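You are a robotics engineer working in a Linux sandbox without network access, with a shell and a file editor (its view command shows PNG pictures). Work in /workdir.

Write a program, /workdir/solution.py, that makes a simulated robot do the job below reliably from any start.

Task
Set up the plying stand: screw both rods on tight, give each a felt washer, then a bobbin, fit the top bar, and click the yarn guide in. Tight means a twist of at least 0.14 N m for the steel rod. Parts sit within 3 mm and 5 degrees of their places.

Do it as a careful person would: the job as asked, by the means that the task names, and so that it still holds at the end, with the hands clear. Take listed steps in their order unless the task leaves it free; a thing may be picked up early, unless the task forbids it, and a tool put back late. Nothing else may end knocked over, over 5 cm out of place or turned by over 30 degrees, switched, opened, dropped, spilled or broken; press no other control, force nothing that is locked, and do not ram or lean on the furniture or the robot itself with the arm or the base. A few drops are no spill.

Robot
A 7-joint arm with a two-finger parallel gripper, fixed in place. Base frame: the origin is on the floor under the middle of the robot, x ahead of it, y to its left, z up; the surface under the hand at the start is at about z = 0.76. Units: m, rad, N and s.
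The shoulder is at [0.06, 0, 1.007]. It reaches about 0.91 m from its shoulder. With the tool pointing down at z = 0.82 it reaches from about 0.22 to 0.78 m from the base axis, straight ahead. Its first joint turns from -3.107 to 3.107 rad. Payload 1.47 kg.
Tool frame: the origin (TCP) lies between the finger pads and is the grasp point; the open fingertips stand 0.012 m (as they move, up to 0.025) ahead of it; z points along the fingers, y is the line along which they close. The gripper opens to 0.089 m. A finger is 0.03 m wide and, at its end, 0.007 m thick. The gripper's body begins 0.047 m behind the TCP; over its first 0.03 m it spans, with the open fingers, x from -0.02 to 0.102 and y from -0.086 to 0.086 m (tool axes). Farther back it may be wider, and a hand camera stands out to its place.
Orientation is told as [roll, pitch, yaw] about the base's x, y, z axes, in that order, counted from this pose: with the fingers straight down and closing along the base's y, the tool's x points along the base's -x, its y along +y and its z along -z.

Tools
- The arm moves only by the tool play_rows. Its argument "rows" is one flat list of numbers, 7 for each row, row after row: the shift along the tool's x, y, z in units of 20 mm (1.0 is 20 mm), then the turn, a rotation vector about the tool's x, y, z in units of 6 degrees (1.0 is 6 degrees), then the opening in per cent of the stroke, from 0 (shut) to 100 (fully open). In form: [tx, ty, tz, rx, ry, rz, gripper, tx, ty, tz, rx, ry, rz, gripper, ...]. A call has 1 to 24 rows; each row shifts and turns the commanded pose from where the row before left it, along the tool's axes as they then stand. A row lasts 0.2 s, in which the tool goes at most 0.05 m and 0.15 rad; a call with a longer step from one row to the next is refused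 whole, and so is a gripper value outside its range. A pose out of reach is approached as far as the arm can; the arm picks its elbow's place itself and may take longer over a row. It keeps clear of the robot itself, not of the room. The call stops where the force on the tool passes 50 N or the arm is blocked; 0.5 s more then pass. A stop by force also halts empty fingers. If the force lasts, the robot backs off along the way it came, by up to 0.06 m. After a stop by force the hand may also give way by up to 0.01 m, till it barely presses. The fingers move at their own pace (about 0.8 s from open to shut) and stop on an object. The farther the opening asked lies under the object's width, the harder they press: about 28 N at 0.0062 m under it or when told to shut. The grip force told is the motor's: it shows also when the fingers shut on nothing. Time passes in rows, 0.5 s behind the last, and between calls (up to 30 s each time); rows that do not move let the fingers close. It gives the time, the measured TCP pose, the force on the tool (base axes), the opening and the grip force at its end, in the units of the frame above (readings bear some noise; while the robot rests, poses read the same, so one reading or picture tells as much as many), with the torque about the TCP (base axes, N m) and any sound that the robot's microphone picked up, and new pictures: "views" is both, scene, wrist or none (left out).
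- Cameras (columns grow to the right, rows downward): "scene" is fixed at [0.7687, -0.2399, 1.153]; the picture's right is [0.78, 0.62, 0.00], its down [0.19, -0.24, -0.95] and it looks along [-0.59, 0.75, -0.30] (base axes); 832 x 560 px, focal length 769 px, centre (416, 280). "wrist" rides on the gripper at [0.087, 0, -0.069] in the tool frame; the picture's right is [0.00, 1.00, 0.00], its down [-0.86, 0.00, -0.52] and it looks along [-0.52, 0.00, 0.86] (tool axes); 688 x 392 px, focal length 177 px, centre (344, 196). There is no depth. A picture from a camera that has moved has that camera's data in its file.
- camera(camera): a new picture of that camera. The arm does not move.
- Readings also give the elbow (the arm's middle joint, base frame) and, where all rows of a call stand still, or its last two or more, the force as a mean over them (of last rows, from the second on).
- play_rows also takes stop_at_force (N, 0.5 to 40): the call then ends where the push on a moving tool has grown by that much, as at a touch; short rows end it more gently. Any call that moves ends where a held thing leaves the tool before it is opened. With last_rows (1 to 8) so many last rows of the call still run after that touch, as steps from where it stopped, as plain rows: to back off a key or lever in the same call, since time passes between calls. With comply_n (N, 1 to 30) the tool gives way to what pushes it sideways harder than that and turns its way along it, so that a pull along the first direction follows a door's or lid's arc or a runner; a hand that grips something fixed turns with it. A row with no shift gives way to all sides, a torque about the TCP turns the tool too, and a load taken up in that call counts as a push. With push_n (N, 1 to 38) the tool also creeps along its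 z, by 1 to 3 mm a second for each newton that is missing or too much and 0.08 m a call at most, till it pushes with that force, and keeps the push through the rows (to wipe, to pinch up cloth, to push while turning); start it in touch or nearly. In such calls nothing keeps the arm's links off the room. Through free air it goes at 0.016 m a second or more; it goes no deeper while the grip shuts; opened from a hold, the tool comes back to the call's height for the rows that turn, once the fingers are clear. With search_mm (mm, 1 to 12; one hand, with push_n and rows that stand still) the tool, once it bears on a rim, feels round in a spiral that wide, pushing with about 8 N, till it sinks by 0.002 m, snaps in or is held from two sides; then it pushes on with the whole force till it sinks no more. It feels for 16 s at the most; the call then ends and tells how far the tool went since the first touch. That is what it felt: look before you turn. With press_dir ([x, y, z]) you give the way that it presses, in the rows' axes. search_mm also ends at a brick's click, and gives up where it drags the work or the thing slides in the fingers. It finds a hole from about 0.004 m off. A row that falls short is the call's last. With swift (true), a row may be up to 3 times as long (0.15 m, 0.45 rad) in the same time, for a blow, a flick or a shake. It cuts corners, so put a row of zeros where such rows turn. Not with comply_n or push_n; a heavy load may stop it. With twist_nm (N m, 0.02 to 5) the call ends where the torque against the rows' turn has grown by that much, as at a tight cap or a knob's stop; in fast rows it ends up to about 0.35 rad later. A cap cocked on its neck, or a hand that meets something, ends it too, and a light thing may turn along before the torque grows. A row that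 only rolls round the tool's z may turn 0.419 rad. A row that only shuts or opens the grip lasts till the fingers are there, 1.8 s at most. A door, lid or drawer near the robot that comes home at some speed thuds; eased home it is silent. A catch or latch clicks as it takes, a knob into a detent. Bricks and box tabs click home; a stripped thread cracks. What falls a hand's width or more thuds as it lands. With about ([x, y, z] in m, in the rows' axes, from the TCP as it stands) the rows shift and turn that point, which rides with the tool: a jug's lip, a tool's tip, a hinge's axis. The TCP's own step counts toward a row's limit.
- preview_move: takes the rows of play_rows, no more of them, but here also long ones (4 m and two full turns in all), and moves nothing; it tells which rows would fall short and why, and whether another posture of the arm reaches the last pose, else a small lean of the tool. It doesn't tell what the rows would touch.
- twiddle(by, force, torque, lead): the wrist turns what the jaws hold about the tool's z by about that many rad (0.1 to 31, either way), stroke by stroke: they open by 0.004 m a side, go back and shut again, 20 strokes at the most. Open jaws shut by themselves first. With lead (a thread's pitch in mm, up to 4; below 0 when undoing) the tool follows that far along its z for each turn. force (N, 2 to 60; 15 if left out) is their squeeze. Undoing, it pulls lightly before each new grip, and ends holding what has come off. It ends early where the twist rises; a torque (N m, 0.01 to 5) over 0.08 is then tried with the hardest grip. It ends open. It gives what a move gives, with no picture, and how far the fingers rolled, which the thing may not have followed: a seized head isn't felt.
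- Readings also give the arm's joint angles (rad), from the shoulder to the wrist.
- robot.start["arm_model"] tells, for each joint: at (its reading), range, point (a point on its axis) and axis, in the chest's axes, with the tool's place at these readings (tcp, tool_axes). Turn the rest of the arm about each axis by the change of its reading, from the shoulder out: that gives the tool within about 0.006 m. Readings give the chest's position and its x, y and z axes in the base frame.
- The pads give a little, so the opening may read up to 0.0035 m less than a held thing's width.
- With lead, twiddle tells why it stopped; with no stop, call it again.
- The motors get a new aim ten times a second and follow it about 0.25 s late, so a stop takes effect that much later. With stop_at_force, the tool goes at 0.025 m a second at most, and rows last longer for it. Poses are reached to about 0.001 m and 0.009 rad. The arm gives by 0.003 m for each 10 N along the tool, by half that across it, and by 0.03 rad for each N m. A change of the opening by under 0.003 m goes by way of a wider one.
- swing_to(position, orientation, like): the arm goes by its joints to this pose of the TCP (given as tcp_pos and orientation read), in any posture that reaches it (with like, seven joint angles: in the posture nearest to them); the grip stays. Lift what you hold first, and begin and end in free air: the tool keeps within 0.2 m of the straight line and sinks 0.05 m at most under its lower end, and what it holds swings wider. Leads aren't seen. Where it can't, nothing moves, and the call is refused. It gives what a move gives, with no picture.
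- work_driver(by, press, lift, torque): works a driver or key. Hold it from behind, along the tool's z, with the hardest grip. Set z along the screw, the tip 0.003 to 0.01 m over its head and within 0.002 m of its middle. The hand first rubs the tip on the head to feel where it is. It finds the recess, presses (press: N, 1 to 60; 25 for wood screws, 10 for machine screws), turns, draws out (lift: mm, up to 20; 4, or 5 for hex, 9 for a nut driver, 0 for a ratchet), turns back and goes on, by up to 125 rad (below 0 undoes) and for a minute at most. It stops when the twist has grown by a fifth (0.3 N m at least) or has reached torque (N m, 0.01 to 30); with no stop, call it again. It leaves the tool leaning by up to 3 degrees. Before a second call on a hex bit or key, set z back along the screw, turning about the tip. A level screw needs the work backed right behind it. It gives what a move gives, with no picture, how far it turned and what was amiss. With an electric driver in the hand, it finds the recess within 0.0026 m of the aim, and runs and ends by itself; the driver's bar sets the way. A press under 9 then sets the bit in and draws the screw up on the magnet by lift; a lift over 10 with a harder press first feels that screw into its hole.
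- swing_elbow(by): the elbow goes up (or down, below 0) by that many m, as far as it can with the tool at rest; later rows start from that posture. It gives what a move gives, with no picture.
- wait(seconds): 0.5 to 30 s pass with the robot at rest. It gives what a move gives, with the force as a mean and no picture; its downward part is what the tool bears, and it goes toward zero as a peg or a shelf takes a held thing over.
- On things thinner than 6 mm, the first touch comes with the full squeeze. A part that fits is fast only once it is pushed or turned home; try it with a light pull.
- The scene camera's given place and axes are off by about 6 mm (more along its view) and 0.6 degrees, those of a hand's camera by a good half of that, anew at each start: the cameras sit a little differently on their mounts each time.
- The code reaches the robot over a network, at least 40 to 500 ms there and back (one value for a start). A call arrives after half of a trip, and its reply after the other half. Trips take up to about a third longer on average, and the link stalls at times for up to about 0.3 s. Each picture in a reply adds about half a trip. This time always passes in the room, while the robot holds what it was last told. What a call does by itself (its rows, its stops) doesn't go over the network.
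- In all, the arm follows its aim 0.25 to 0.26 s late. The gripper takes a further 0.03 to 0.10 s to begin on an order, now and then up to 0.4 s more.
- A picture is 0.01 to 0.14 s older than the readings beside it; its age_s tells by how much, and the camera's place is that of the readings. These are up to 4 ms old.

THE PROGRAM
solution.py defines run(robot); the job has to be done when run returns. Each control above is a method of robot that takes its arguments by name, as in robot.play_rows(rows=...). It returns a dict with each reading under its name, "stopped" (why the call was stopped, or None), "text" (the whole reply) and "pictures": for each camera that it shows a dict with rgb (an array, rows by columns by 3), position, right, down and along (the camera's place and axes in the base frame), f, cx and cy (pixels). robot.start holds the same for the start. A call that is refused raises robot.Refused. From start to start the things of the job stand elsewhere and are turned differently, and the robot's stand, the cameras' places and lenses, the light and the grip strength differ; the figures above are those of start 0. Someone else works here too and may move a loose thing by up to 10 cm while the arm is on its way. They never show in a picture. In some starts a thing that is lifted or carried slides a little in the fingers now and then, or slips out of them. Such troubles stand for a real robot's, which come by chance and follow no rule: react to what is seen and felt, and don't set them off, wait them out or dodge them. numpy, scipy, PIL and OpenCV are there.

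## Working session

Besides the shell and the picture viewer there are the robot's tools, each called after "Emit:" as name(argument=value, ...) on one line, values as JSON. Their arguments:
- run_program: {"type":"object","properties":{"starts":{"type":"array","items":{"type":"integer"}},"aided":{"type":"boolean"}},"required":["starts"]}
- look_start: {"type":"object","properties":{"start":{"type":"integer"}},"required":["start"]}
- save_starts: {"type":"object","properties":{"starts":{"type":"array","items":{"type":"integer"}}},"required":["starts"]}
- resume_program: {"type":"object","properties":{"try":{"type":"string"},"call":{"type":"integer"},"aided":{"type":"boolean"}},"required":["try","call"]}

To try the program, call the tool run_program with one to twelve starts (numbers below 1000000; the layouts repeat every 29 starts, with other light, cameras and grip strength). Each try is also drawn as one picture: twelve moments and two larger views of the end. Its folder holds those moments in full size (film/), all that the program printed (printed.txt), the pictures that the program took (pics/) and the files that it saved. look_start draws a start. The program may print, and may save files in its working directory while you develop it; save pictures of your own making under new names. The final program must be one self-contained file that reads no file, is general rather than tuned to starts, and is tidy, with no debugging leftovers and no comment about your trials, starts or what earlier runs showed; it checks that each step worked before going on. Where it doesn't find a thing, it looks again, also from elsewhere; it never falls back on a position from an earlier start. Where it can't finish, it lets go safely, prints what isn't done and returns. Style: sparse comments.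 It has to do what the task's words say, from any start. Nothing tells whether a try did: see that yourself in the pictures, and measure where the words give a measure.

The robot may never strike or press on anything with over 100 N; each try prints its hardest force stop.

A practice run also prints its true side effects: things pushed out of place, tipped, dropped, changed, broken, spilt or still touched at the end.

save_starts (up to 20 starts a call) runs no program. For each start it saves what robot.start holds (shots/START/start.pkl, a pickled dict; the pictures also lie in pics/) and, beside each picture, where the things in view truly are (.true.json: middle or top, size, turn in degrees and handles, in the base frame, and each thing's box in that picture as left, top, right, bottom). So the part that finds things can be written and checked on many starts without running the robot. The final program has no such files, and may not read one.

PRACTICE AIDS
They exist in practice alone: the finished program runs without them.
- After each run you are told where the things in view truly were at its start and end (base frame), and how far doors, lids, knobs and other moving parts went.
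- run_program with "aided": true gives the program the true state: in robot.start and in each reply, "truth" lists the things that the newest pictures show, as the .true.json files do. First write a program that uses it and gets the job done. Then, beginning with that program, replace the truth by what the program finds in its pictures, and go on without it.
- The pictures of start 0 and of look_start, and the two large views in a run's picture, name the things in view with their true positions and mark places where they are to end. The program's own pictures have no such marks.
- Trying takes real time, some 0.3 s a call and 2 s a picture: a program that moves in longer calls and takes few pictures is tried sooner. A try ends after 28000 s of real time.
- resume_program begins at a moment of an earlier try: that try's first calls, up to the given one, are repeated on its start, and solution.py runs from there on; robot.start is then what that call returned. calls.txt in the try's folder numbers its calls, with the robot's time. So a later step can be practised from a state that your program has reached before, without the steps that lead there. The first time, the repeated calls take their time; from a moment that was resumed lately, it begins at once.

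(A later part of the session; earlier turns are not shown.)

View /workdir/v/ov.png

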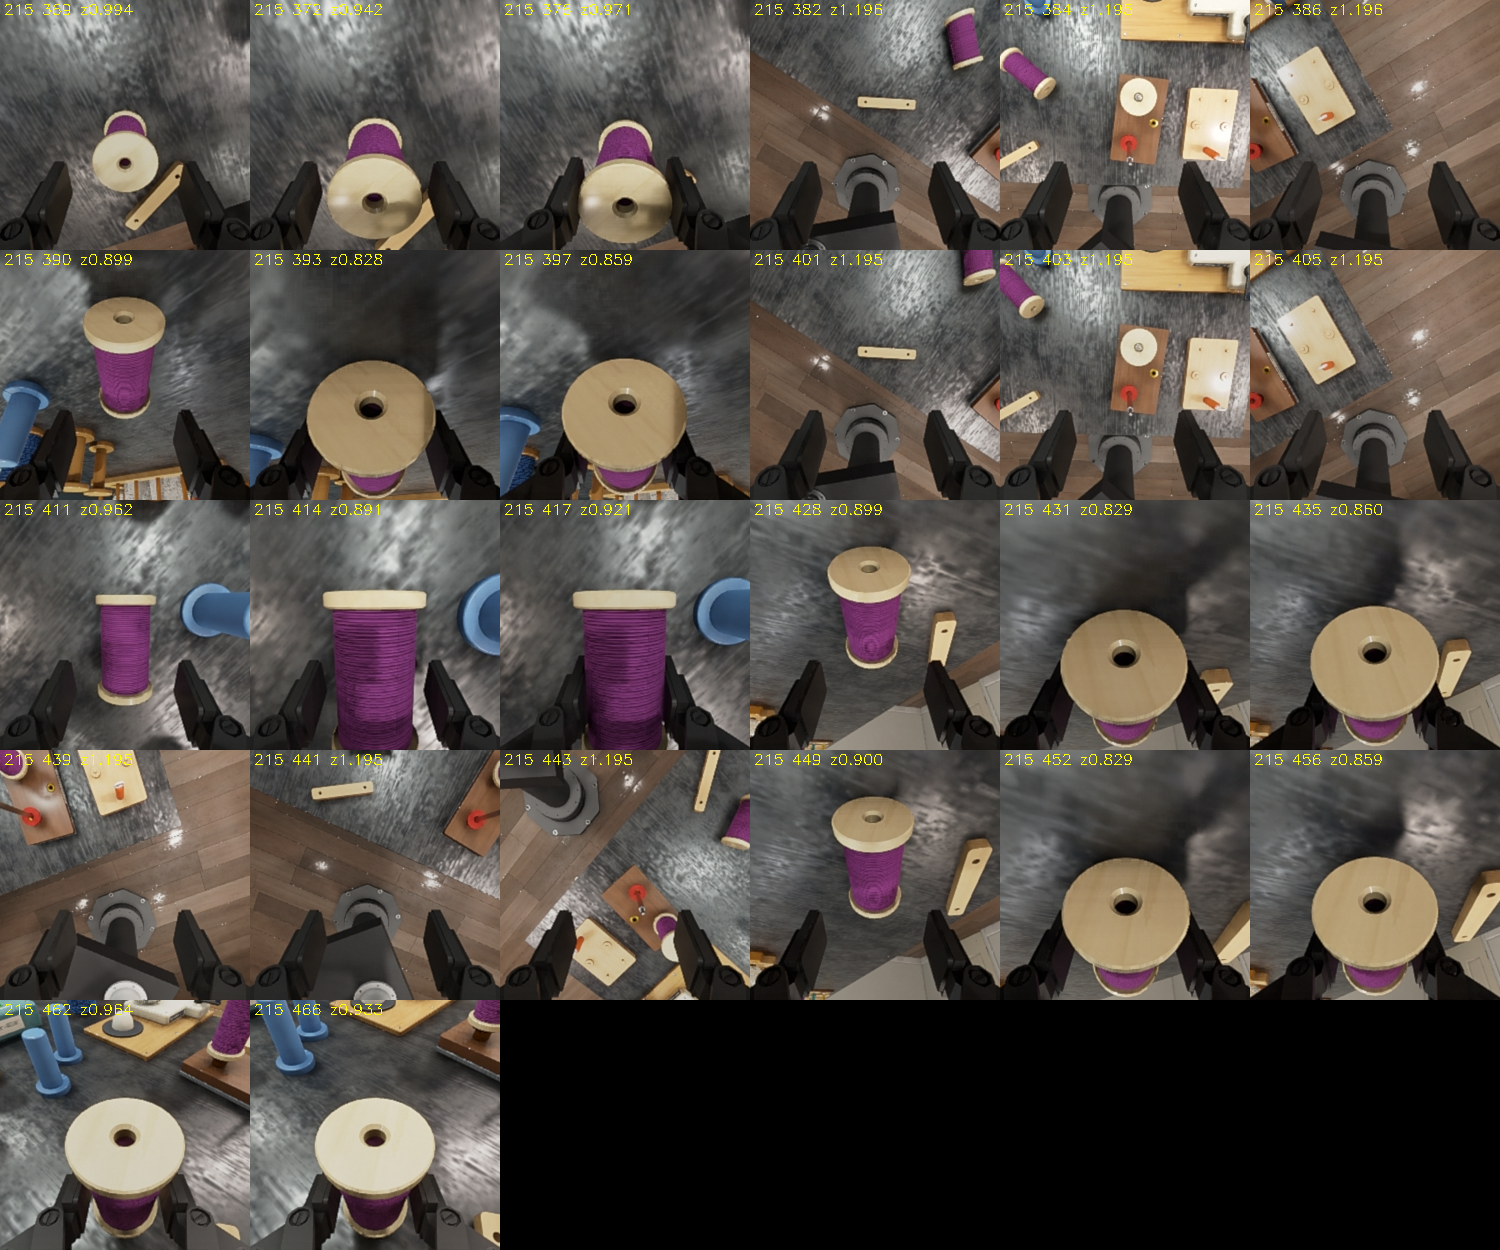

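```bash
cd /workdir && ls && wc -l src/*.py && cat src/a_geometry.py src/b_parts.py
```

```text
__pycache__
crop.py
dev
mont.py
old
pics
runs
shots
solution.py
src
start0
summ.py
summ.txt
v
  221 src/a_geometry.py
  167 src/b_parts.py
   84 src/c_arm.py
   95 src/d1_view.py
  159 src/d2_tracker.py
  243 src/d3_scene.py
  416 src/e1_handling.py
  249 src/e2_job.py
 1634 total
"""Set up the plying stand: rods, felt washers, bobbins, top bar and yarn guide."""
from collections import Counter
from dataclasses import dataclass, replace
from functools import partial
from itertools import combinations_with_replacement

import cv2
import numpy as np
from scipy import linalg, ndimage
from scipy.spatial.transform import Rotation

rad = np.radians
UP = np.array([0.0, 0.0, 1.0])
FLIP = np.diag([1.0, -1.0, -1.0])
SHOULDER = np.array([0.06, 0.0])

TABLE = 0.76
BASE_TOP = 0.789
STUD_TOP = 0.798
FOOT_TOP = 0.805
ROD_SHOULDER = 0.924
ROD_TOP = 0.945
STUDS = ((0.05, 0.016), (-0.05, 0.016))
SOCKET = (0.0, -0.036)


class Trouble(Exception):
    """A step did not go as planned."""


class Lost(Exception):
    """A part cannot be found from any viewpoint."""


def wrap(angle):
    return (angle + np.pi) % (2 * np.pi) - np.pi


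def spin(angle):
    c, s = np.cos(angle), np.sin(angle)
    return np.array([[c, -s], [s, c]])


def bearing(points):
    points = np.asarray(points)
    return np.arctan2(points[..., 1] - SHOULDER[1], points[..., 0] - SHOULDER[0])


def lookout(side, radius=0.47, turn=0.0):
    """A pose high over the table, at this bearing, from which the hand camera sees the work."""
    return np.r_[SHOULDER + radius * np.array([np.cos(side), np.sin(side)]), 1.1, side + turn, 0, -0.35]


# A pose is [x, y, z, heading, roll, tilt] of the TCP. The heading points to the camera's
# side of the hand, and a positive tilt leans the hand back to that side.
def axes_of(poses):
    angles = np.asarray(poses)[..., 3:]
    return Rotation.from_euler("ZXY", angles.reshape(-1, 3)).as_matrix().reshape(*angles.shape, 3) @ FLIP


def pose_for(point, grip, heading, tilt=0.0, roll=0.0):
    """The poses that put the tool-frame point grip at point."""
    angles = np.stack(np.broadcast_arrays(heading, roll, tilt), -1).astype(float)
    poses = np.concatenate([np.zeros_like(angles), angles], -1)
    poses[..., :3] = point - axes_of(poses) @ grip
    return poses


def hold_for(grip, tilt, height):
    """A part's place in the tool frame when it is gripped upright, at this height on it."""
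    local = np.eye(4)
    local[:3, :3] = axes_of([0, 0, 0, 0, 0, tilt]).T
    local[:3, 3] = grip - height * local[:3, 2]
    return local


def holding(local, point, headings, rolls=0.0):
    """The poses in which a part held at local stands on point, turned and rolled so."""
    angles = np.stack(np.broadcast_arrays(headings, rolls), -1).reshape(-1, 2)
    axes = Rotation.from_euler("ZX", angles).as_matrix() @ local[:3, :3].T
    return np.column_stack([point - axes @ local[:3, 3], Rotation.from_matrix(axes @ FLIP).as_euler("ZXY")])


def swivel(poses):
    """The heading as the wrist has it: counted from straight away from the robot."""
    return wrap(poses[..., 3] - bearing(poses))


def raised(poses, height):
    return poses + np.r_[0, 0, height, 0, 0, 0]


def swung(poses, angles, limit=np.inf):
    """The poses swung round the robot by these angles, and drawn in to a distance of limit."""
    side = bearing(poses) + angles
    radius = np.minimum(limit, np.linalg.norm(poses[:, :2] - SHOULDER, axis=1))
    return np.column_stack([SHOULDER[0] + radius * np.cos(side), SHOULDER[1] + radius * np.sin(side),
                            poses[:, 2], poses[:, 3] + angles, poses[:, 4:]])


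def between(keys, step=0.04, turn=0.12):
    """Poses along the key poses, swinging round the robot so that the wrist stays in range."""
    keys = np.array(keys, float)
    side = np.unwrap(bearing(keys))
    polar = np.column_stack([side, np.linalg.norm(keys[:, :2] - SHOULDER, axis=1), keys[:, 2],
                             wrap(keys[:, 3] - side), keys[:, 4:]])
    path = [polar[:1]]
    for a, b in zip(polar, polar[1:]):
        d = b - a
        length = np.linalg.norm([d[0] * max(a[1], b[1]), d[1], d[2]])
        count = int(np.ceil(max(length / step, np.linalg.norm([d[0] + d[3], d[4], d[5]]) / turn) - 1e-6))
        path.append(np.linspace(a, b, count + 1)[1:])
    side, radius, z, heading, roll, tilt = np.vstack(path).T
    return np.column_stack([SHOULDER[0] + radius * np.cos(side), SHOULDER[1] + radius * np.sin(side),
                            z, side + heading, roll, tilt])


class Kinematics:
    """How comfortably the arm reaches poses with its elbow up."""

    FREE = [0, 1, 3, 4, 5, 6]

    def __init__(self, start):
        model = start["arm_model"]
        chest = np.array(start["chest position"])
        self.at, self.axis = np.array(model["at"]), np.array(model["axis"])
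        self.point, self.tcp = np.array(model["point"]) + chest, np.array(model["tcp"]) + chest
        self.tool = np.array(model["tool_axes"]).T

    def forward(self, q):
        turn, shift = np.tile(np.eye(3), (len(q), 1, 1)), np.zeros((len(q), 3))
        axes, points = [], []
        for j in range(7):
            axes.append(turn @ self.axis[j])
            points.append(turn @ self.point[j] + shift)
            joint = Rotation.from_rotvec(axes[j] * (q[:, j:j + 1] - self.at[j])).as_matrix()
            turn, shift = joint @ turn, np.einsum("nij,nj->ni", joint, shift - points[j]) + points[j]
        tcp = turn @ self.tcp + shift
        jacobian = np.stack([np.hstack([np.cross(a, tcp - p), a]) for a, p in zip(axes, points)], -1)
        return tcp, turn @ self.tool, jacobian

    def solve(self, poses):
        side, axes = bearing(poses), axes_of(poses)
        q = np.tile([0.0, 0.4, 0.0, 1.5, 0.0, 1.3, 0.0], (len(poses), 1))
        q[:, 0], q[:, 6] = side, wrap(side - poses[:, 3])
        for _ in range(14):
            tcp, tool, jacobian = self.forward(q)
            error = np.hstack([poses[:, :3] - tcp,
                               Rotation.from_matrix(axes @ tool.transpose(0, 2, 1)).as_rotvec()])
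            j = jacobian[:, :, self.FREE]
            jt = j.transpose(0, 2, 1)
            step = np.linalg.solve(jt @ j + 1e-4 * np.eye(6), jt @ error[..., None])[..., 0]
            q[:, self.FREE] += step / np.maximum(1, np.abs(step).max(1, keepdims=True) / 0.5)
        return q, np.linalg.norm(error, axis=1) < 0.002

    def room(self, poses):
        """Joint travel left before a stretched elbow, a straight wrist or a limit (rad)."""
        q, solved = self.solve(poses.reshape(-1, 6))
        left = np.min([q[:, 3] - 0.42, 2.95 - q[:, 3], 2.6 - np.abs(q[:, 4]), q[:, 5] - 0.15,
                       2.9 - q[:, 5], 2.95 - np.abs(q[:, 6])], axis=0)
        return np.where(solved, left, -1.0).reshape(poses.shape[:-1])


def fingertip(gap):
    return np.interp(gap, [0.022, 0.038, 0.058, 0.089], [0.025, 0.024, 0.0212, 0.012])


def prism(outline, half_width):
    """Points on the sides of an extruded polygon, as (across, along the extrusion, z)."""
    corners = np.array(outline, float)
    edge = np.vstack([np.linspace(a, b, int(np.linalg.norm(b - a) / 9) + 2)[1:]
                      for a, b in zip(corners, np.roll(corners, -1, 0))])
    layers = np.linspace(-half_width, half_width, 2 * int(half_width / 9) + 3)
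    return np.array([(u, v, z) for u, z in edge for v in layers]) / 1000


def hand_pieces(gap):
    """The surfaces of the fingers, body, plug, camera and wrist in the tool frame."""
    half, tip = 500 * gap, 1000 * fingertip(gap)
    finger = prism([(half, tip), (half + 7, tip), (half + 14, tip - 25), (half + 22, tip - 45),
                    (51 + 0.78 * half, -38 - 0.6 * half), (50, -90), (half, tip - 45)], 15)[:, [1, 0, 2]]
    ring = np.linspace(0, 2 * np.pi, 24, endpoint=False)
    wrist = [np.column_stack([r * np.cos(ring), r * np.sin(ring), 0 * ring + z])
             for r, z in ((0.045, -0.15), (0.05, -0.175), (0.08, -0.2), (0.125, -0.25))]
    return [finger, finger * [1, -1, 1],
            prism([(-22, -47), (22, -47), (36, -145), (-36, -145)], 50),
            prism([(-33, -80), (-55, -80), (-55, -120), (-33, -120)], 16),
            prism([(75, -83), (96, -66), (107, -85), (86, -101), (36, -130), (36, -118)], 14),
            *wrist]


def hand_points(gap):
    return np.vstack(hand_pieces(gap))


def block(centre, top, radius=0.0, half=(0.0, 0.0), yaw=0.0):
    """An obstacle: a rounded rectangle that stands on the table."""
    return [centre[0], centre[1], yaw, half[0], half[1], radius, top]


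def clearance(poses, points, blocks, enough=0.04):
    """The least distance from the tool-frame points to the obstacles, for each pose."""
    flat = poses.reshape(-1, 6)
    cloud = (points @ axes_of(flat).transpose(0, 2, 1) + flat[:, None, :3]).astype(np.float32)
    least = np.full(cloud.shape[:2], enough, np.float32)
    for x, y, yaw, half_x, half_y, radius, top in blocks:
        span = np.hypot(half_x, half_y) + radius + enough
        near = (cloud[..., 2] < top + enough) & (np.abs(cloud[..., 0] - x) < span)
        p = cloud[near]
        local = np.abs((p[:, :2] - (x, y)) @ spin(yaw)) - (half_x, half_y)
        aside = np.linalg.norm(np.maximum(local, 0), axis=1) + np.minimum(local.max(1), 0) - radius
        above = p[:, 2] - top
        distance = np.where((aside > 0) & (above > 0), np.hypot(aside, above), np.maximum(aside, above))
        least[near] = np.minimum(least[near], distance)
    return least.min(1).reshape(poses.shape[:-1])


def pad_point(tilt, gap, depth):
    """The point between the pads that leaves their lowest corner depth below it."""
    x = np.clip(0.02 * np.sin(tilt), -0.006, 0.006)
    return np.array([x, 0, fingertip(gap) - (depth - (0.015 - abs(x)) * abs(np.sin(tilt))) / np.cos(tilt)])


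@dataclass
class Solid:
    """An upright cylinder or box in a part's frame.

    The cue is the colour that marks it out. Of its outline the pictures are searched for the
    top, the bottom, the sides, and the crease between the top face and the near side.
    """
    low: float
    high: float
    radius: float = 0.0
    half: tuple = (0.0, 0.0)
    at: tuple = (0.0, 0.0)
    cue: str = ""
    edges: str = "top bottom sides"

    def rim(self):
        """Points round the solid, their outward normals and their spacing."""
        if self.radius:
            turn = np.linspace(0, 2 * np.pi, 36, endpoint=False)
            normals = np.column_stack([np.cos(turn), np.sin(turn)])
            return self.at + self.radius * normals, normals, self.radius * turn[1]
        points, normals = [], []
        for normal in np.array([(1, 0), (0, 1), (-1, 0), (0, -1)]):
            reach = np.abs(normal[::-1]) @ self.half - 0.006
            for along in np.linspace(-reach, reach, int(2 * reach / 0.004) + 1):
                points.append(normal * self.half + along * normal[::-1])
                normals.append(normal)
        return np.array(points) + self.at, np.array(normals, float), 0.004

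    def shell(self):
        points = self.rim()[0][::3]
        return np.vstack([np.column_stack([points, np.full(len(points), z)]) for z in (self.low, self.high)])

    def outline(self, eye):
        """The edges that show from eye, as rows of point, tangent, outward normal and spacing."""
        points, normals, spacing = self.rim()
        facing = np.sum((eye[:2] - points) * normals, axis=1) > 0
        above = eye[2] > self.high
        rims = {"top": (self.high, facing != above), "crease": (self.high, facing & above),
                "bottom": (self.low, facing != (eye[2] < self.low))}
        rows = [(*p, z, -n[1] * spacing, n[0] * spacing, 0, *n, 0)
                for name, (z, shown) in rims.items() if name in self.edges
                for p, n in zip(points[shown], normals[shown])]
        towards = eye[:2] - self.at
        if "sides" in self.edges and 0 < self.radius < np.linalg.norm(towards):
            heights = np.arange(self.low + 0.002, self.high - 0.001, 0.004)
            for sign in (-1, 1):
                n = spin(sign * np.arccos(self.radius / np.linalg.norm(towards))) @ towards / np.linalg.norm(towards)
                rows += [(*(self.at + self.radius * n), z, 0, 0, 0.004, *n, 0) for z in heights]
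        return np.reshape(rows, (-1, 3, 3))

    def hides(self, eye, points):
        """Whether the solid stands between the eye and these points, or nearly so."""
        ray = points - eye
        slab = (np.array([[self.low], [self.high]]) - eye[2]) / (ray[:, 2] + 1e-9)
        enter, leave = np.maximum(slab.min(0), 0), np.minimum(slab.max(0), 1 - 0.002 / np.linalg.norm(ray, axis=1))
        nearest = ray[:, :2] @ (self.at - eye[:2]) / (np.sum(ray[:, :2] ** 2, axis=1) + 1e-12)
        passes = eye[:2] + np.stack([enter, np.clip(nearest, enter, leave), leave])[..., None] * ray[:, :2]
        aside = np.linalg.norm(np.maximum(np.abs(passes - self.at) - self.half, 0), axis=-1).min(0)
        return (enter < leave) & (aside < self.radius + 0.0015)


def disc(height, radius, at=(0.0, 0.0), cue="dark"):
    return Solid(height, height, radius, at=at, cue=cue, edges="top crease")


SOLIDS = {
    "base": [Solid(0, 0.029, half=(0.1, 0.055), cue="wood", edges="top crease"),
             disc(0.029, 0.0093, SOCKET, "brass"), disc(0.029, 0.0048, SOCKET),
             *[Solid(0.029, 0.038, 0.004, at=stud) for stud in STUDS]],
    "board": [Solid(0, 0.018, half=(0.055, 0.085), cue="bright", edges="top crease")],
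    "rod": [disc(0.0153, 0.0122, cue="brass"), Solid(0.0007, 0.0155, 0.0122, cue="dull", edges="bottom sides"),
            Solid(0.016, 0.135, 0.005), Solid(0.135, 0.156, 0.003)],
    "washer": [Solid(0.0005, 0.0055, 0.0187, cue="red")],
    "bobbin": [Solid(0.0925, 0.0995, 0.0288, cue="pale"), Solid(0.008, 0.092, 0.0244, cue="purple", edges="sides"),
               Solid(0.0005, 0.0072, 0.0288, cue="pale")],
    "bar": [Solid(0, 0.014, half=(0.068, 0.011), cue="bright", edges="top crease"),
            disc(0.014, 0.0037, (-0.05, 0)), disc(0.014, 0.0037, (0.05, 0))],
    "guide": [Solid(0.015, 0.066, 0.009, cue="red", edges="bottom sides"),
              Solid(0, 0.014, 0.004), Solid(0.066, 0.092, 0.0105)],
}
LYING_SOLIDS = {
    "rod": [Solid(0.0007, 0.0155, 0.0122, cue="brass"), Solid(0.016, 0.135, 0.005, cue="steel", edges="sides"),
            Solid(0.135, 0.156, 0.003, cue="steel", edges="top sides")],
    "bobbin": SOLIDS["bobbin"],
    "guide": [SOLIDS["guide"][0], Solid(0, 0.014, 0.004, cue="brass", edges="bottom sides"), SOLIDS["guide"][2]],
}
HAND = "hand"


def placement(x, y, z, yaw=0.0):
    matrix = np.eye(4)
    matrix[:2, :2], matrix[:3, 3] = spin(yaw), (x, y, z)
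    return matrix


def yaw_of(matrix):
    return np.arctan2(matrix[1, 0], matrix[0, 0])


def lean_of(matrix, headings):
    """How far a frame's z axis leans towards these headings."""
    x, y, z = matrix[:3, 2]
    return np.arctan2(x * np.cos(headings) + y * np.sin(headings), z)


def apply(matrix, points):
    return np.asarray(points) @ matrix[:3, :3].T + matrix[:3, 3]


@dataclass
class Seat:
    """A place for a part on a holder, or on the table if that is None. The heights are those
    of the part's underside when it sits, and when it begins to engage."""
    holder: object
    at: tuple
    height: float
    entry: float


@dataclass(eq=False)
class Part:
    """A thing and its place on its holder: another thing, the hand, or none if it is loose.

    It came from its home and belongs on its goal. It is askew if it may lean on something.
    """
    kind: str
    holder: object = None
    local: np.ndarray = None
    askew: bool = False
    home: Seat = None
    goal: Seat = None

    @property
    def lying(self):
        loose = self.holder is None and self.local is not None
        return loose and self.kind in LYING_SOLIDS and self.local[2, 2] < 0.7

    @property
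    def solids(self):
        return (LYING_SOLIDS if self.lying else SOLIDS)[self.kind]

    @property
    def height(self):
        return max(solid.high for solid in self.solids)

    def shell(self):
        return np.vstack([solid.shell() for solid in self.solids])

    def faces(self, lying):
        """The level shapes by which the part is sought from above."""
        if not lying:
            return SOLIDS[self.kind][:1]
        solids = LYING_SOLIDS[self.kind][:2]
        return [Solid(0, solids[0].radius, half=(solid.radius, (solid.high - solid.low) / 2),
                      at=(0, (self.height - solid.high - solid.low) / 2), cue=solid.cue) for solid in solids]

    def resting(self, x, y, ground, yaw, lying, lean=0.0):
        """The part's frame when it rests there on level ground, upright or on its side."""
        if not lying:
            return placement(x, y, ground, yaw)
        rise, slope = (0.0086, rad(3.6)) if self.kind == "rod" else (SOLIDS[self.kind][0].radius, 0)
        middle = placement(x, y, ground + rise)
        middle[:3, :3] = Rotation.from_euler("ZX", (yaw, np.pi / 2 + slope + lean)).as_matrix()
        return middle @ placement(0, 0, -self.height / 2)
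```

```bash
cd /workdir && cat src/c_arm.py
```

```text
class Arm:
    """The robot's moves, in terms of poses, and its latest readings."""

    STROKE = 0.089

    def __init__(self, robot):
        self.robot = robot
        self.kinematics = Kinematics(robot.start)
        self.opening = self.STROKE
        self.sounds = ""
        self.read(robot.start)

    def read(self, reply):
        self.reply = reply
        self.axes = Rotation.from_euler("xyz", reply["orientation"]).as_matrix() @ np.diag([-1.0, 1, -1])
        self.pose = np.r_[reply["tcp_pos"], Rotation.from_matrix(self.axes @ FLIP).as_euler("ZXY")]
        self.tool = np.vstack([np.column_stack([self.axes, self.pose[:3]]), (0, 0, 0, 1)])
        self.gap = reply["finger_gap"]
        self.sounds += str(reply.get("heard", ""))

    @property
    def clicked(self):
        return self.sounds.rfind("snap") > self.sounds.rfind("pop")

    @property
    def down(self):
        return (self.axes.T @ -UP).tolist()

    def at(self, point):
        return self.pose[:3] + self.axes @ point

    def play(self, path, **options):
        """Follows the path from its first pose on; False if the call was stopped."""
        axes = axes_of(path)
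        back = axes[:-1].transpose(0, 2, 1)
        shift = np.einsum("nij,nj->ni", back, np.diff(path[:, :3], axis=0)) / 0.02
        turn = Rotation.from_matrix(back @ axes[1:]).as_rotvec() / rad(6)
        rows = np.column_stack([shift, turn, np.full(len(shift), 100 * self.opening / self.STROKE)])
        for first in range(0, len(rows), 24):
            self.read(self.robot.play_rows(rows=rows[first:first + 24].ravel().tolist(), **options))
            if self.reply["stopped"]:
                return False
        return True

    def shift(self, by, step=0.02, **options):
        count = max(1, int(np.ceil(np.linalg.norm(by) / step)))
        return self.play(np.linspace(self.pose, self.pose + np.r_[by, 0, 0, 0], count + 1), **options)

    def settle(self, pose):
        """Makes up the last small error exactly, in the present posture."""
        if (np.linalg.norm(pose[:3] - self.pose[:3]) > 0.02
                or Rotation.from_matrix(axes_of(pose).T @ self.axes).magnitude() > 0.15):
            raise Trouble("the hand did not get to its place")
        self.swing(pose, list(self.reply["joint angles"]))

    def swing(self, pose, like=None):
        """Goes by the joints into a posture like the given one, or else into the plain one."""
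        like = like or self.kinematics.solve(pose[None])[0][0].tolist()
        orientation = Rotation.from_matrix(axes_of(pose) @ np.diag([-1.0, 1, -1])).as_euler("xyz")
        try:
            self.read(self.robot.swing_to(position=pose[:3].tolist(), orientation=orientation.tolist(), like=like))
        except self.robot.Refused:
            self.play(between([self.pose, pose]))

    def raise_elbow(self):
        if abs(self.reply["joint angles"][2]) > 0.4:
            self.read(self.robot.swing_elbow(by=0.3))

    def grip(self, opening):
        self.opening = opening
        self.play(np.array([self.pose, self.pose]))

    def press(self, force):
        """Presses down, feeling round for a hole."""
        self.play(np.array([self.pose] * 3), push_n=force, search_mm=4, press_dir=self.down)

    def rest(self):
        self.read(self.robot.wait(seconds=0.5))

    def twist(self, point):
        """The torque on the hand about the vertical through point."""
        return self.reply["ft_torque"][2] + np.cross(self.pose[:3] - point, self.reply["ft_force"])[2]
```

```bash
cd /workdir && cat src/e1_handling.py
```

```text
@dataclass
class Grasp:
    """How a part is taken: the grip's height on it and its width there, the opening to come
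    with, how far the pads reach below the grip, the lift that must be in reach, the hand's
    tilt with the part upright, the part's lean as it is taken, and how much narrower it may read."""
    height: float
    width: float
    opening: float
    depth: float
    lift: float
    tilt: float = 0.0
    lean: float = 0.0
    give: float = 0.004

    @property
    def point(self):
        return pad_point(self.tilt + self.lean, self.width, self.depth)

    @property
    def hold(self):
        return hold_for(self.point, self.tilt, self.height)

    def tilted(self, *degrees, **changes):
        return [replace(self, tilt=tilt, **changes) for tilt in rad(degrees)]

    def sideways(self, *degrees, **changes):
        return [replace(grasp, lean=-np.sign(grasp.tilt) * np.pi / 2) for grasp in self.tilted(*degrees, **changes)]


SHAFT = Grasp(0.127, 0.010, 0.030, 0.024, 0.10, give=0.002)
FOOT = Grasp(0.013, 0.025, 0.040, 0.0105, 0.10, rad(39))
RING = Grasp(0.0815, 0.021, 0.031, 0.022, 0.07, give=0.019)
GRASPS = {
    "rod": SHAFT.tilted(0, -12, -20, -28, -36),
    "washer": Grasp(0.003, 0.038, 0.052, 0.0075, 0.10).tilted(0, -12, -20, -28, 12, -36, 24, -45, 36),
    "bobbin": Grasp(0.096, 0.058, 0.076, 0.024, 0.12).tilted(0, -12, -20, -28),
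    "bar": Grasp(0.009, 0.022, 0.036, 0.0065, 0.10).tilted(0, -10, 10, -20, 20, -30, -36),
    "guide": RING.tilted(10, -10, 20, -20) + RING.tilted(10, -10, 0, -5, 5, -8, depth=0.011),
}
SIDES = {
    "rod": [Grasp(height, 0.010, 0.024, 0.0075, 0.07) for height in (0.075, 0.1, 0.055, 0.034, 0.122)],
    "bobbin": [Grasp(height, 0.049, 0.070, 0.018, 0.07) for height in (0.065, 0.035)],
    "guide": [Grasp(height, 0.018, 0.030, 0.0075, 0.07) for height in (0.055, 0.035, 0.022)],
}
RIGHTING_GRASPS = {
    "rod": SIDES["rod"][0].sideways(-55, 50, -68, 62, -80) + SIDES["rod"][1].sideways(-55, 50, -68, 62, -80, -87),
    "bobbin": SIDES["bobbin"][0].sideways(-55, 50, -68, -80),
    "guide": SIDES["guide"][0].sideways(-55, 50, -68, -80) + SIDES["guide"][1].sideways(-55, 50, -68),
}
HEADINGS = rad(np.arange(-175, 180, 5))
PITCH = 0.00125
TURN = 2 * np.pi
TIGHT = 0.14
HOVER = 0.035
FALLEN_LEEWAY = 0.15

# Ways across: how far out they may run, and by what angle they step aside at the ends.
DETOURS = [(0.9, 0), (0.62, 0), (0.54, 0), (0.46, 0), (0.58, 0.12), (0.58, -0.12), (0.58, 0.22), (0.58, -0.22)]
# Rounds of viewpoints: degrees aside of the work's bearing, distance out, degrees of turn.
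VIEWPOINTS = [[(-12, 0.5, 70), (0, 0.47, 0), (12, 0.5, -70)],
              [(32, 0.52, 0), (0, 0.58, 0), (-32, 0.52, 0)],
              [(-22, 0.38, 0), (22, 0.38, 0), (0, 0.5, 130)]]


def grasps_for(part):
    if part.lying:
        return RIGHTING_GRASPS[part.kind]
    return [grasp if part.holder else replace(grasp, depth=min(grasp.depth, grasp.height - 0.0005))
            for grasp in GRASPS[part.kind]]


class Handling:
    """Looking, carrying, taking and inserting, for any of the parts."""

    def __init__(self, robot):
        self.arm = Arm(robot)
        self.scene = Scene(robot, self.arm)
        self.side = work_bearing(robot.start)
        self.grasp = self.source = None
        self.failed = []

    def survey(self, parts, first=0):
        """Looks over the table, from ever other places, till these parts are accounted for."""
        arm, scene = self.arm, self.scene
        for viewpoints in np.roll(VIEWPOINTS, -first, axis=0):
            views = []
            for aside, radius, turn in viewpoints:
                pose = lookout(self.side + rad(aside), radius, rad(turn))
                if scene.held or apply(arm.tool, hand_points(arm.gap))[:, 2].min() < ROD_TOP + 0.06:
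                    self.travel(pose)
                if not scene.held:
                    arm.swing(pose)
                views.append(scene.snap())
            parts = scene.account(views, lookout(self.side, 0.55), parts)
            if not parts:
                return
        raise Lost(f"the {parts[0].kind} is nowhere to be seen")

    def sites(self):
        """Where the base is and where the parts came from; they mark out the work's room."""
        scene = self.scene
        return np.array([scene.base.local[:2, 3], *[scene.spot(part.home, 0)[:2] for part in scene.parts if part.home]])

    def beyond(self):
        """The far side of the table as an obstacle: other things stand there."""
        outward = spin(self.side)[:, 0]
        far = np.max(self.sites() @ outward)
        return block((far + 0.35) * outward, TABLE + 0.1, half=(0.3, 1), yaw=self.side)

    def merit(self, poses, grasp, lift, without=()):
        """Above zero where the hand has room and reach, 1 where it has plenty of both."""
        room = self.arm.kinematics.room
        reach = np.minimum(room(poses) - 0.05, room(raised(poses, lift)))
        blocks = self.scene.blocks(without)
        if grasp.lean and np.abs(poses[:, 5]).min() > 0.5:
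            blocks.append(self.beyond())
        space = clearance(poses, hand_points(grasp.opening), blocks) - 0.002
        return np.minimum(np.tanh(reach / 0.3), np.tanh(space / 0.01))

    def highest(self, pose, level):
        """The pose raised towards level, as far as the arm reaches."""
        ladder = np.linspace(pose, raised(pose, max(0, level - pose[2])), 24)
        return ladder[max(0, np.cumprod(self.arm.kinematics.room(raised(ladder, 0.008)) > 0.03).sum() - 1)]

    def travel(self, goal, opening=None):
        """Goes to the goal over the top of everything, or round it where reach demands that."""
        arm, held = self.arm, self.scene.held
        points = hand_points(max(arm.gap, opening or 0))
        if held:
            points = np.vstack([points, apply(held.local, held.shell())])
        level = ROD_TOP + HOVER - (points @ axes_of([arm.pose, goal]).transpose(0, 2, 1))[..., 2].min()
        tops = np.array([self.highest(arm.pose, level), self.highest(goal, level)])
        best, route, blocks = 0.003, None, self.scene.blocks()
        for limit, aside in DETOURS:
            steps = swung(tops, aside * (tops[:, 2] < level - 0.01))
            vias = swung(steps, 0, limit)
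            vias[:, 2] = np.maximum(vias[:, 2], level)
            if limit < 0.8:
                vias[:, 4:] = arm.pose[4:] * bool(held)
            keys = [tops[0], steps[0], *vias, steps[1], tops[1]]
            path = between(keys, step=0.015)
            if arm.kinematics.room(path)[1:].min(initial=1) > 0:
                space = clearance(path, points, blocks, 0.025).min()
                if space > best + 0.001:
                    best, route = space, keys
                if space > 0.02:
                    break
        if route is None:
            raise Trouble("no free way for the hand")
        for leg in (route[:3], route[3:], [goal]) if held else (route[:3], [*route[3:], goal]):
            clear = arm.play(between([arm.pose, *leg]))
            self.check_hold()
            if not clear:
                raise Trouble("the arm was stopped on its way")
            arm.opening = opening or arm.opening
        arm.raise_elbow()
        arm.settle(goal)

    def descend(self, point, goal, force=4):
        """Lowers a tool-frame point onto the goal, easing off sideways rubs; gives the height left."""
        arm = self.arm
        for _ in range(12):
            before = arm.at(point)
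            way = np.clip(goal - before, (-0.001, -0.001, -1), (0.001, 0.001, 0))
            if arm.shift(way, step=0.005, stop_at_force=force) or arm.clicked or before[2] - arm.at(point)[2] < 0.001:
                break
        return arm.at(point)[2] - goal[2]

    def pick_options(self, part, grasp):
        """The poses in which the part could be taken so, and their merits."""
        frame = self.scene.frame(part)
        point = apply(frame, grasp.height * UP)
        headings, rolls = bearing(point) + HEADINGS, 0.0
        if part.kind == "bar":
            headings, rolls = yaw_of(frame) + rad([[0], [180]]), rad([0, -6, 6, -12, 12])
        if part.kind == "guide" or part.lying:
            headings = yaw_of(frame) + rad([-90, 90])
        poses = pose_for(point, grasp.point, headings, grasp.tilt + lean_of(frame, headings), rolls).reshape(-1, 6)
        slant = np.abs(axes_of(poses)[:, :, 1] @ frame[:3, 2])
        merits = self.merit(poses, grasp, grasp.lift, (part, *self.scene.under(point))) - 2 * slant
        if part.holder is None and part.home.holder:
            merits += FALLEN_LEEWAY
        for pose in self.failed:
            merits[np.all(np.abs(wrap(poses - pose)) < (0.012, 0.012, 0.012, 0.5, 0.05, 0.05), axis=1)] /= 2
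        return poses, merits

    def ease(self, part, grasp):
        return self.pick_options(part, grasp)[1].max()

    def choose_grasp(self, part, placing, grasps):
        """The grasp that serves best both for taking the part and for placing it; early ones count more."""
        best, choice = 0, None
        for rank, grasp in enumerate(grasps):
            weight = 0.95 ** rank
            if weight <= best:
                break
            merit = weight * min(1, self.ease(part, grasp))
            if merit > best:
                merit = min(merit, weight * placing(grasp))
            if merit > best:
                best, choice = merit, grasp
        if choice is None:
            raise Trouble(f"no way to take the {part.kind} to its place")
        return choice

    def reach_round(self, part, grasp, pose):
        """Brings the open fingers down on both sides of the part, by sight."""
        arm, scene = self.arm, self.scene
        yaw, leeway = yaw_of(scene.frame(part)), 0.009 * part.lying

        def spot():
            return apply(scene.frame(part), grasp.height * UP)

        self.travel(raised(pose, min(grasp.lift, part.height - grasp.height + grasp.depth + 0.025)), grasp.opening)
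        scene.look()
        if scene.misses(scene.root(part) if part.kind == "rod" else part):
            raise Trouble(f"the {part.kind} is not where it was")
        heading = pose[3] + wrap(yaw_of(scene.frame(part)) - yaw)
        arm.settle(pose_for(np.r_[spot()[:2], arm.at(grasp.point)[2]], grasp.point, heading, pose[5], pose[4]))
        if self.descend(grasp.point, spot(), 3) > 0.004 + leeway:
            raise Trouble(f"the hand met something near the {part.kind}")
        scene.look()
        error = spot() - arm.at(grasp.point)
        if np.linalg.norm(error) > 0.006 + leeway:
            raise Trouble(f"the {part.kind} is not between the fingers")
        if np.linalg.norm(error) > 0.001:
            arm.shift(error, stop_at_force=5)

    def shut(self, part):
        self.arm.grip(0)
        if not self.grips():
            raise Trouble(f"the fingers missed the {part.kind}")

    def grips(self):
        return self.grasp.width - self.grasp.give < self.arm.gap < self.grasp.width + 0.003

    def pick(self, part, placing, grasps=None):
        self.grasp = self.choose_grasp(part, placing, grasps or grasps_for(part))
        poses, merits = self.pick_options(part, self.grasp)
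        self.failed.append(poses[merits.argmax()])
        self.reach_round(part, self.grasp, self.failed[-1])
        self.shut(part)
        self.source, self.failed, self.arm.sounds = (self.arm.pose, self.scene.frame(part), part.holder), [], ""
        self.scene.take(part, self.grasp.height)
        self.arm.shift(0.03 * UP, step=0.008)
        self.check_hold()
        self.scene.look()
        self.scene.shake(0.7)

    def check_hold(self):
        if self.scene.held and not self.grips():
            raise Trouble(f"the {self.scene.held.kind} has slipped")

    def place_poses(self, hold, seat, height, turns=None, rolls=0.0):
        """Poses that put a held part's underside at height over a seat, turned so against its holder."""
        point = self.scene.spot(seat, height)
        headings = bearing(point) + HEADINGS if turns is None else yaw_of(self.scene.frame(seat.holder)) + turns
        return holding(hold, point, headings, rolls)

    def present(self, seat, turn, roll=0.0):
        """Holds the part just over the entry to its seat, aligned by sight."""
        arm, scene = self.arm, self.scene
        part = scene.held

        def over(gap):
            return self.place_poses(part.local, seat, seat.entry + gap, turn, roll)[0]

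        goal = over(HOVER)
        if np.linalg.norm(goal[:2] - arm.pose[:2]) > 0.015 or np.abs(wrap(goal - arm.pose)[3:]).max() > 0.1:
            self.travel(self.highest(over(0.015), goal[2]))
        if arm.pose[2] > over(0.011)[2]:
            self.check_hold()
            scene.look()
            arm.settle(np.r_[over(0)[:2], arm.pose[2], over(0)[3:]])
            if self.descend(part.local[:3, 3], scene.spot(seat, seat.entry + 0.008), 3) > 0.002:
                scene.feel(seat.entry)
        arm.shift(max(0, over(0.008)[2] - arm.pose[2]) * UP, step=0.01)
        self.check_hold()
        scene.look()
        if seat.holder and scene.misses(seat.holder):
            self.survey([seat.holder])
            raise Trouble(f"the {seat.holder.kind} is not where it was")
        arm.settle(over(0.003))

    def lower(self, seat, end, force=4):
        """Lowers the held part into a seat, down to end or till it bears; gives the height it got to."""
        scene = self.scene
        height = end + self.descend(scene.held.local[:3, 3], scene.spot(seat, end), force)
        self.check_hold()
        if height > seat.entry - 0.002:
            scene.feel(seat.entry)
        if seat.holder:
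            scene.jog(seat.holder, 0.7)
        scene.shake(0.4)
        return height

    def gauge(self, seat, turn):
        """Touches the held rod's foot on its peg, off centre, to feel how far down it hangs."""
        aside = replace(seat, at=seat.at + spin(turn) @ (0, 0.0075))
        self.present(aside, turn)
        self.lower(aside, seat.entry - 0.025, 3)
        self.scene.feel(seat.entry)

    def insert(self, seat, end, turn, roll=0.0):
        """Threads the held part into a seat down to end, trying around where it catches."""
        if self.scene.held.kind == "rod":
            self.gauge(seat, turn)
        offsets = [(0, 0)] * 2 + [spin(angle) @ (0.0011, 0) for angle in rad([0, 180, 60, 240, 120, 300])]
        deep = end + np.clip((seat.entry - end) / 2, 0.0035, 0.012)
        for attempt, offset in enumerate(offsets):
            aim = replace(seat, at=np.add(seat.at, offset))
            self.present(aim, turn, roll)
            height = self.lower(aim, end)
            if height > deep and attempt in (3, 7):
                self.arm.press(6)
                height = self.lower(aim, end)
            if height < deep or self.arm.clicked:
                return
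            if seat.entry - 0.008 < height < seat.entry - 0.002:
                self.scene.feel(seat.entry)
        raise Trouble(f"the {self.scene.held.kind} does not go on")

    def fit(self, part, seat, end, options):
        """Takes the part and inserts it in the best of the poses that options gives; gives its turn."""
        if part.holder is not HAND:
            self.pick(part, lambda grasp: options(grasp, grasp.hold)[1].max())
        poses, merits = options(self.grasp, part.local)
        if merits.max() < -0.1:
            self.put_back()
            raise Trouble(f"the {part.kind} has to be taken anew")
        upright = axes_of(poses[merits.argmax()]) @ part.local[:3, :3]
        heading, roll, _ = Rotation.from_matrix(upright).as_euler("ZXY")
        turn = heading - yaw_of(self.scene.frame(seat.holder))
        self.insert(seat, end if abs(roll) < 0.06 else seat.entry - 0.007, turn, roll)
        return turn

    def release(self, seat, yaw=0.0):
        self.arm.grip(self.grasp.opening)
        self.scene.seat(self.scene.held, seat, yaw)

    def lay_out(self, part, wanted):
        """Moves a fallen part to where there is room to take it with one of the wanted grasps."""
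        middles = [(a + b) / 2 for a, b in combinations_with_replacement(self.sites(), 2)]
        frames = np.array([part.resting(*spot, TABLE, yaw, True) for yaw in HEADINGS[::6]
                           for spot in 0.04 * np.unique(np.round(np.divide(middles, 0.04)), axis=0)])
        tops = np.arctan2(frames[:, 1, 2], frames[:, 0, 2])

        def options(grasp):
            poses = pose_for((frames @ (0, 0, grasp.height, 1))[:, :3], grasp.point,
                             tops + np.pi * (grasp.tilt > 0), grasp.tilt + grasp.lean)
            space = clearance(poses, apply(grasp.hold, part.shell()), self.scene.blocks((part,)))
            return poses, np.minimum(self.merit(poses, grasp, grasp.lift, (part,)), space / 0.02 - 0.5)

        good = np.max([options(grasp)[1] for grasp in wanted], axis=0)
        grasps = [grasp for tilts in ((-90, 90), (-70, 70, -110, 110), (-52, 52, -128, 128))
                  for side in SIDES[part.kind] for grasp in side.sideways(*tilts)]
        self.pick(part, lambda grasp: np.minimum(good, options(grasp)[1]).max(), grasps)
        poses, merits = options(self.grasp)
        best = np.minimum(good, merits).argmax()
        self.source = poses[best], frames[best], None
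        self.let_go()

    def stand_up(self, part):
        """Sets a part that has fallen over back upright, where it came from."""
        def options(grasp, hold):
            poses = self.place_poses(hold, part.home, part.home.height)
            return poses, self.merit(poses, grasp, 0.07, (part,))

        grasps = [grasp for grasp in RIGHTING_GRASPS[part.kind] if options(grasp, grasp.hold)[1].max() > 0.05]
        if part.lying and grasps and max(self.ease(part, grasp) for grasp in grasps) < 0.05:
            self.lay_out(part, grasps[:3])
        self.release(part.home, self.fit(part, part.home, part.home.height - 0.002, options) + np.pi / 2)

    def recover(self, part, failures):
        """Takes stock of the table. A part that is still held well stays in the hand for a second try."""
        scene = self.scene
        if failures % 3 == 2 or not (scene.held and self.grips()):
            self.put_back()
        if not scene.held:
            stray = part.holder is not scene.base and part not in scene.bodies()
            self.survey(scene.bodies() + [part] * stray, failures // 2)

    def allow_for_slip(self):
        """A part that has slipped has left the fingers, or else it hangs by a thinner end."""
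        part = self.scene.held
        if part and self.arm.gap < 0.002:
            part.holder = part.local = None
        elif part and not self.grips():
            self.grasp = replace(self.grasp, width=self.arm.gap)
            self.scene.hang(0.042 if part.kind == "rod" else 0)

    def put_back(self):
        """Returns what the hand holds, by sight if it came from the board."""
        self.allow_for_slip()
        part, board = self.scene.held, self.scene.board
        if part and self.source[2] is board:
            self.insert(part.home, part.home.height - 0.002, self.source[0][3] - yaw_of(board.local))
            self.release(part.home, wrap(yaw_of(self.source[1]) - yaw_of(board.local)))
        self.let_go()

    def let_go(self):
        """Sets down what the hand holds where it was taken, and opens the fingers."""
        arm, scene = self.arm, self.scene
        self.allow_for_slip()
        if scene.held:
            pose, frame, _ = self.source
            self.travel(raised(pose, 0.055))
            self.descend(np.zeros(3), pose[:3], 3)
            scene.stand(scene.held, frame)
        if not arm.opening:
            arm.grip(self.grasp.opening)

    def withdraw(self):
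        self.travel(lookout(self.side))
```

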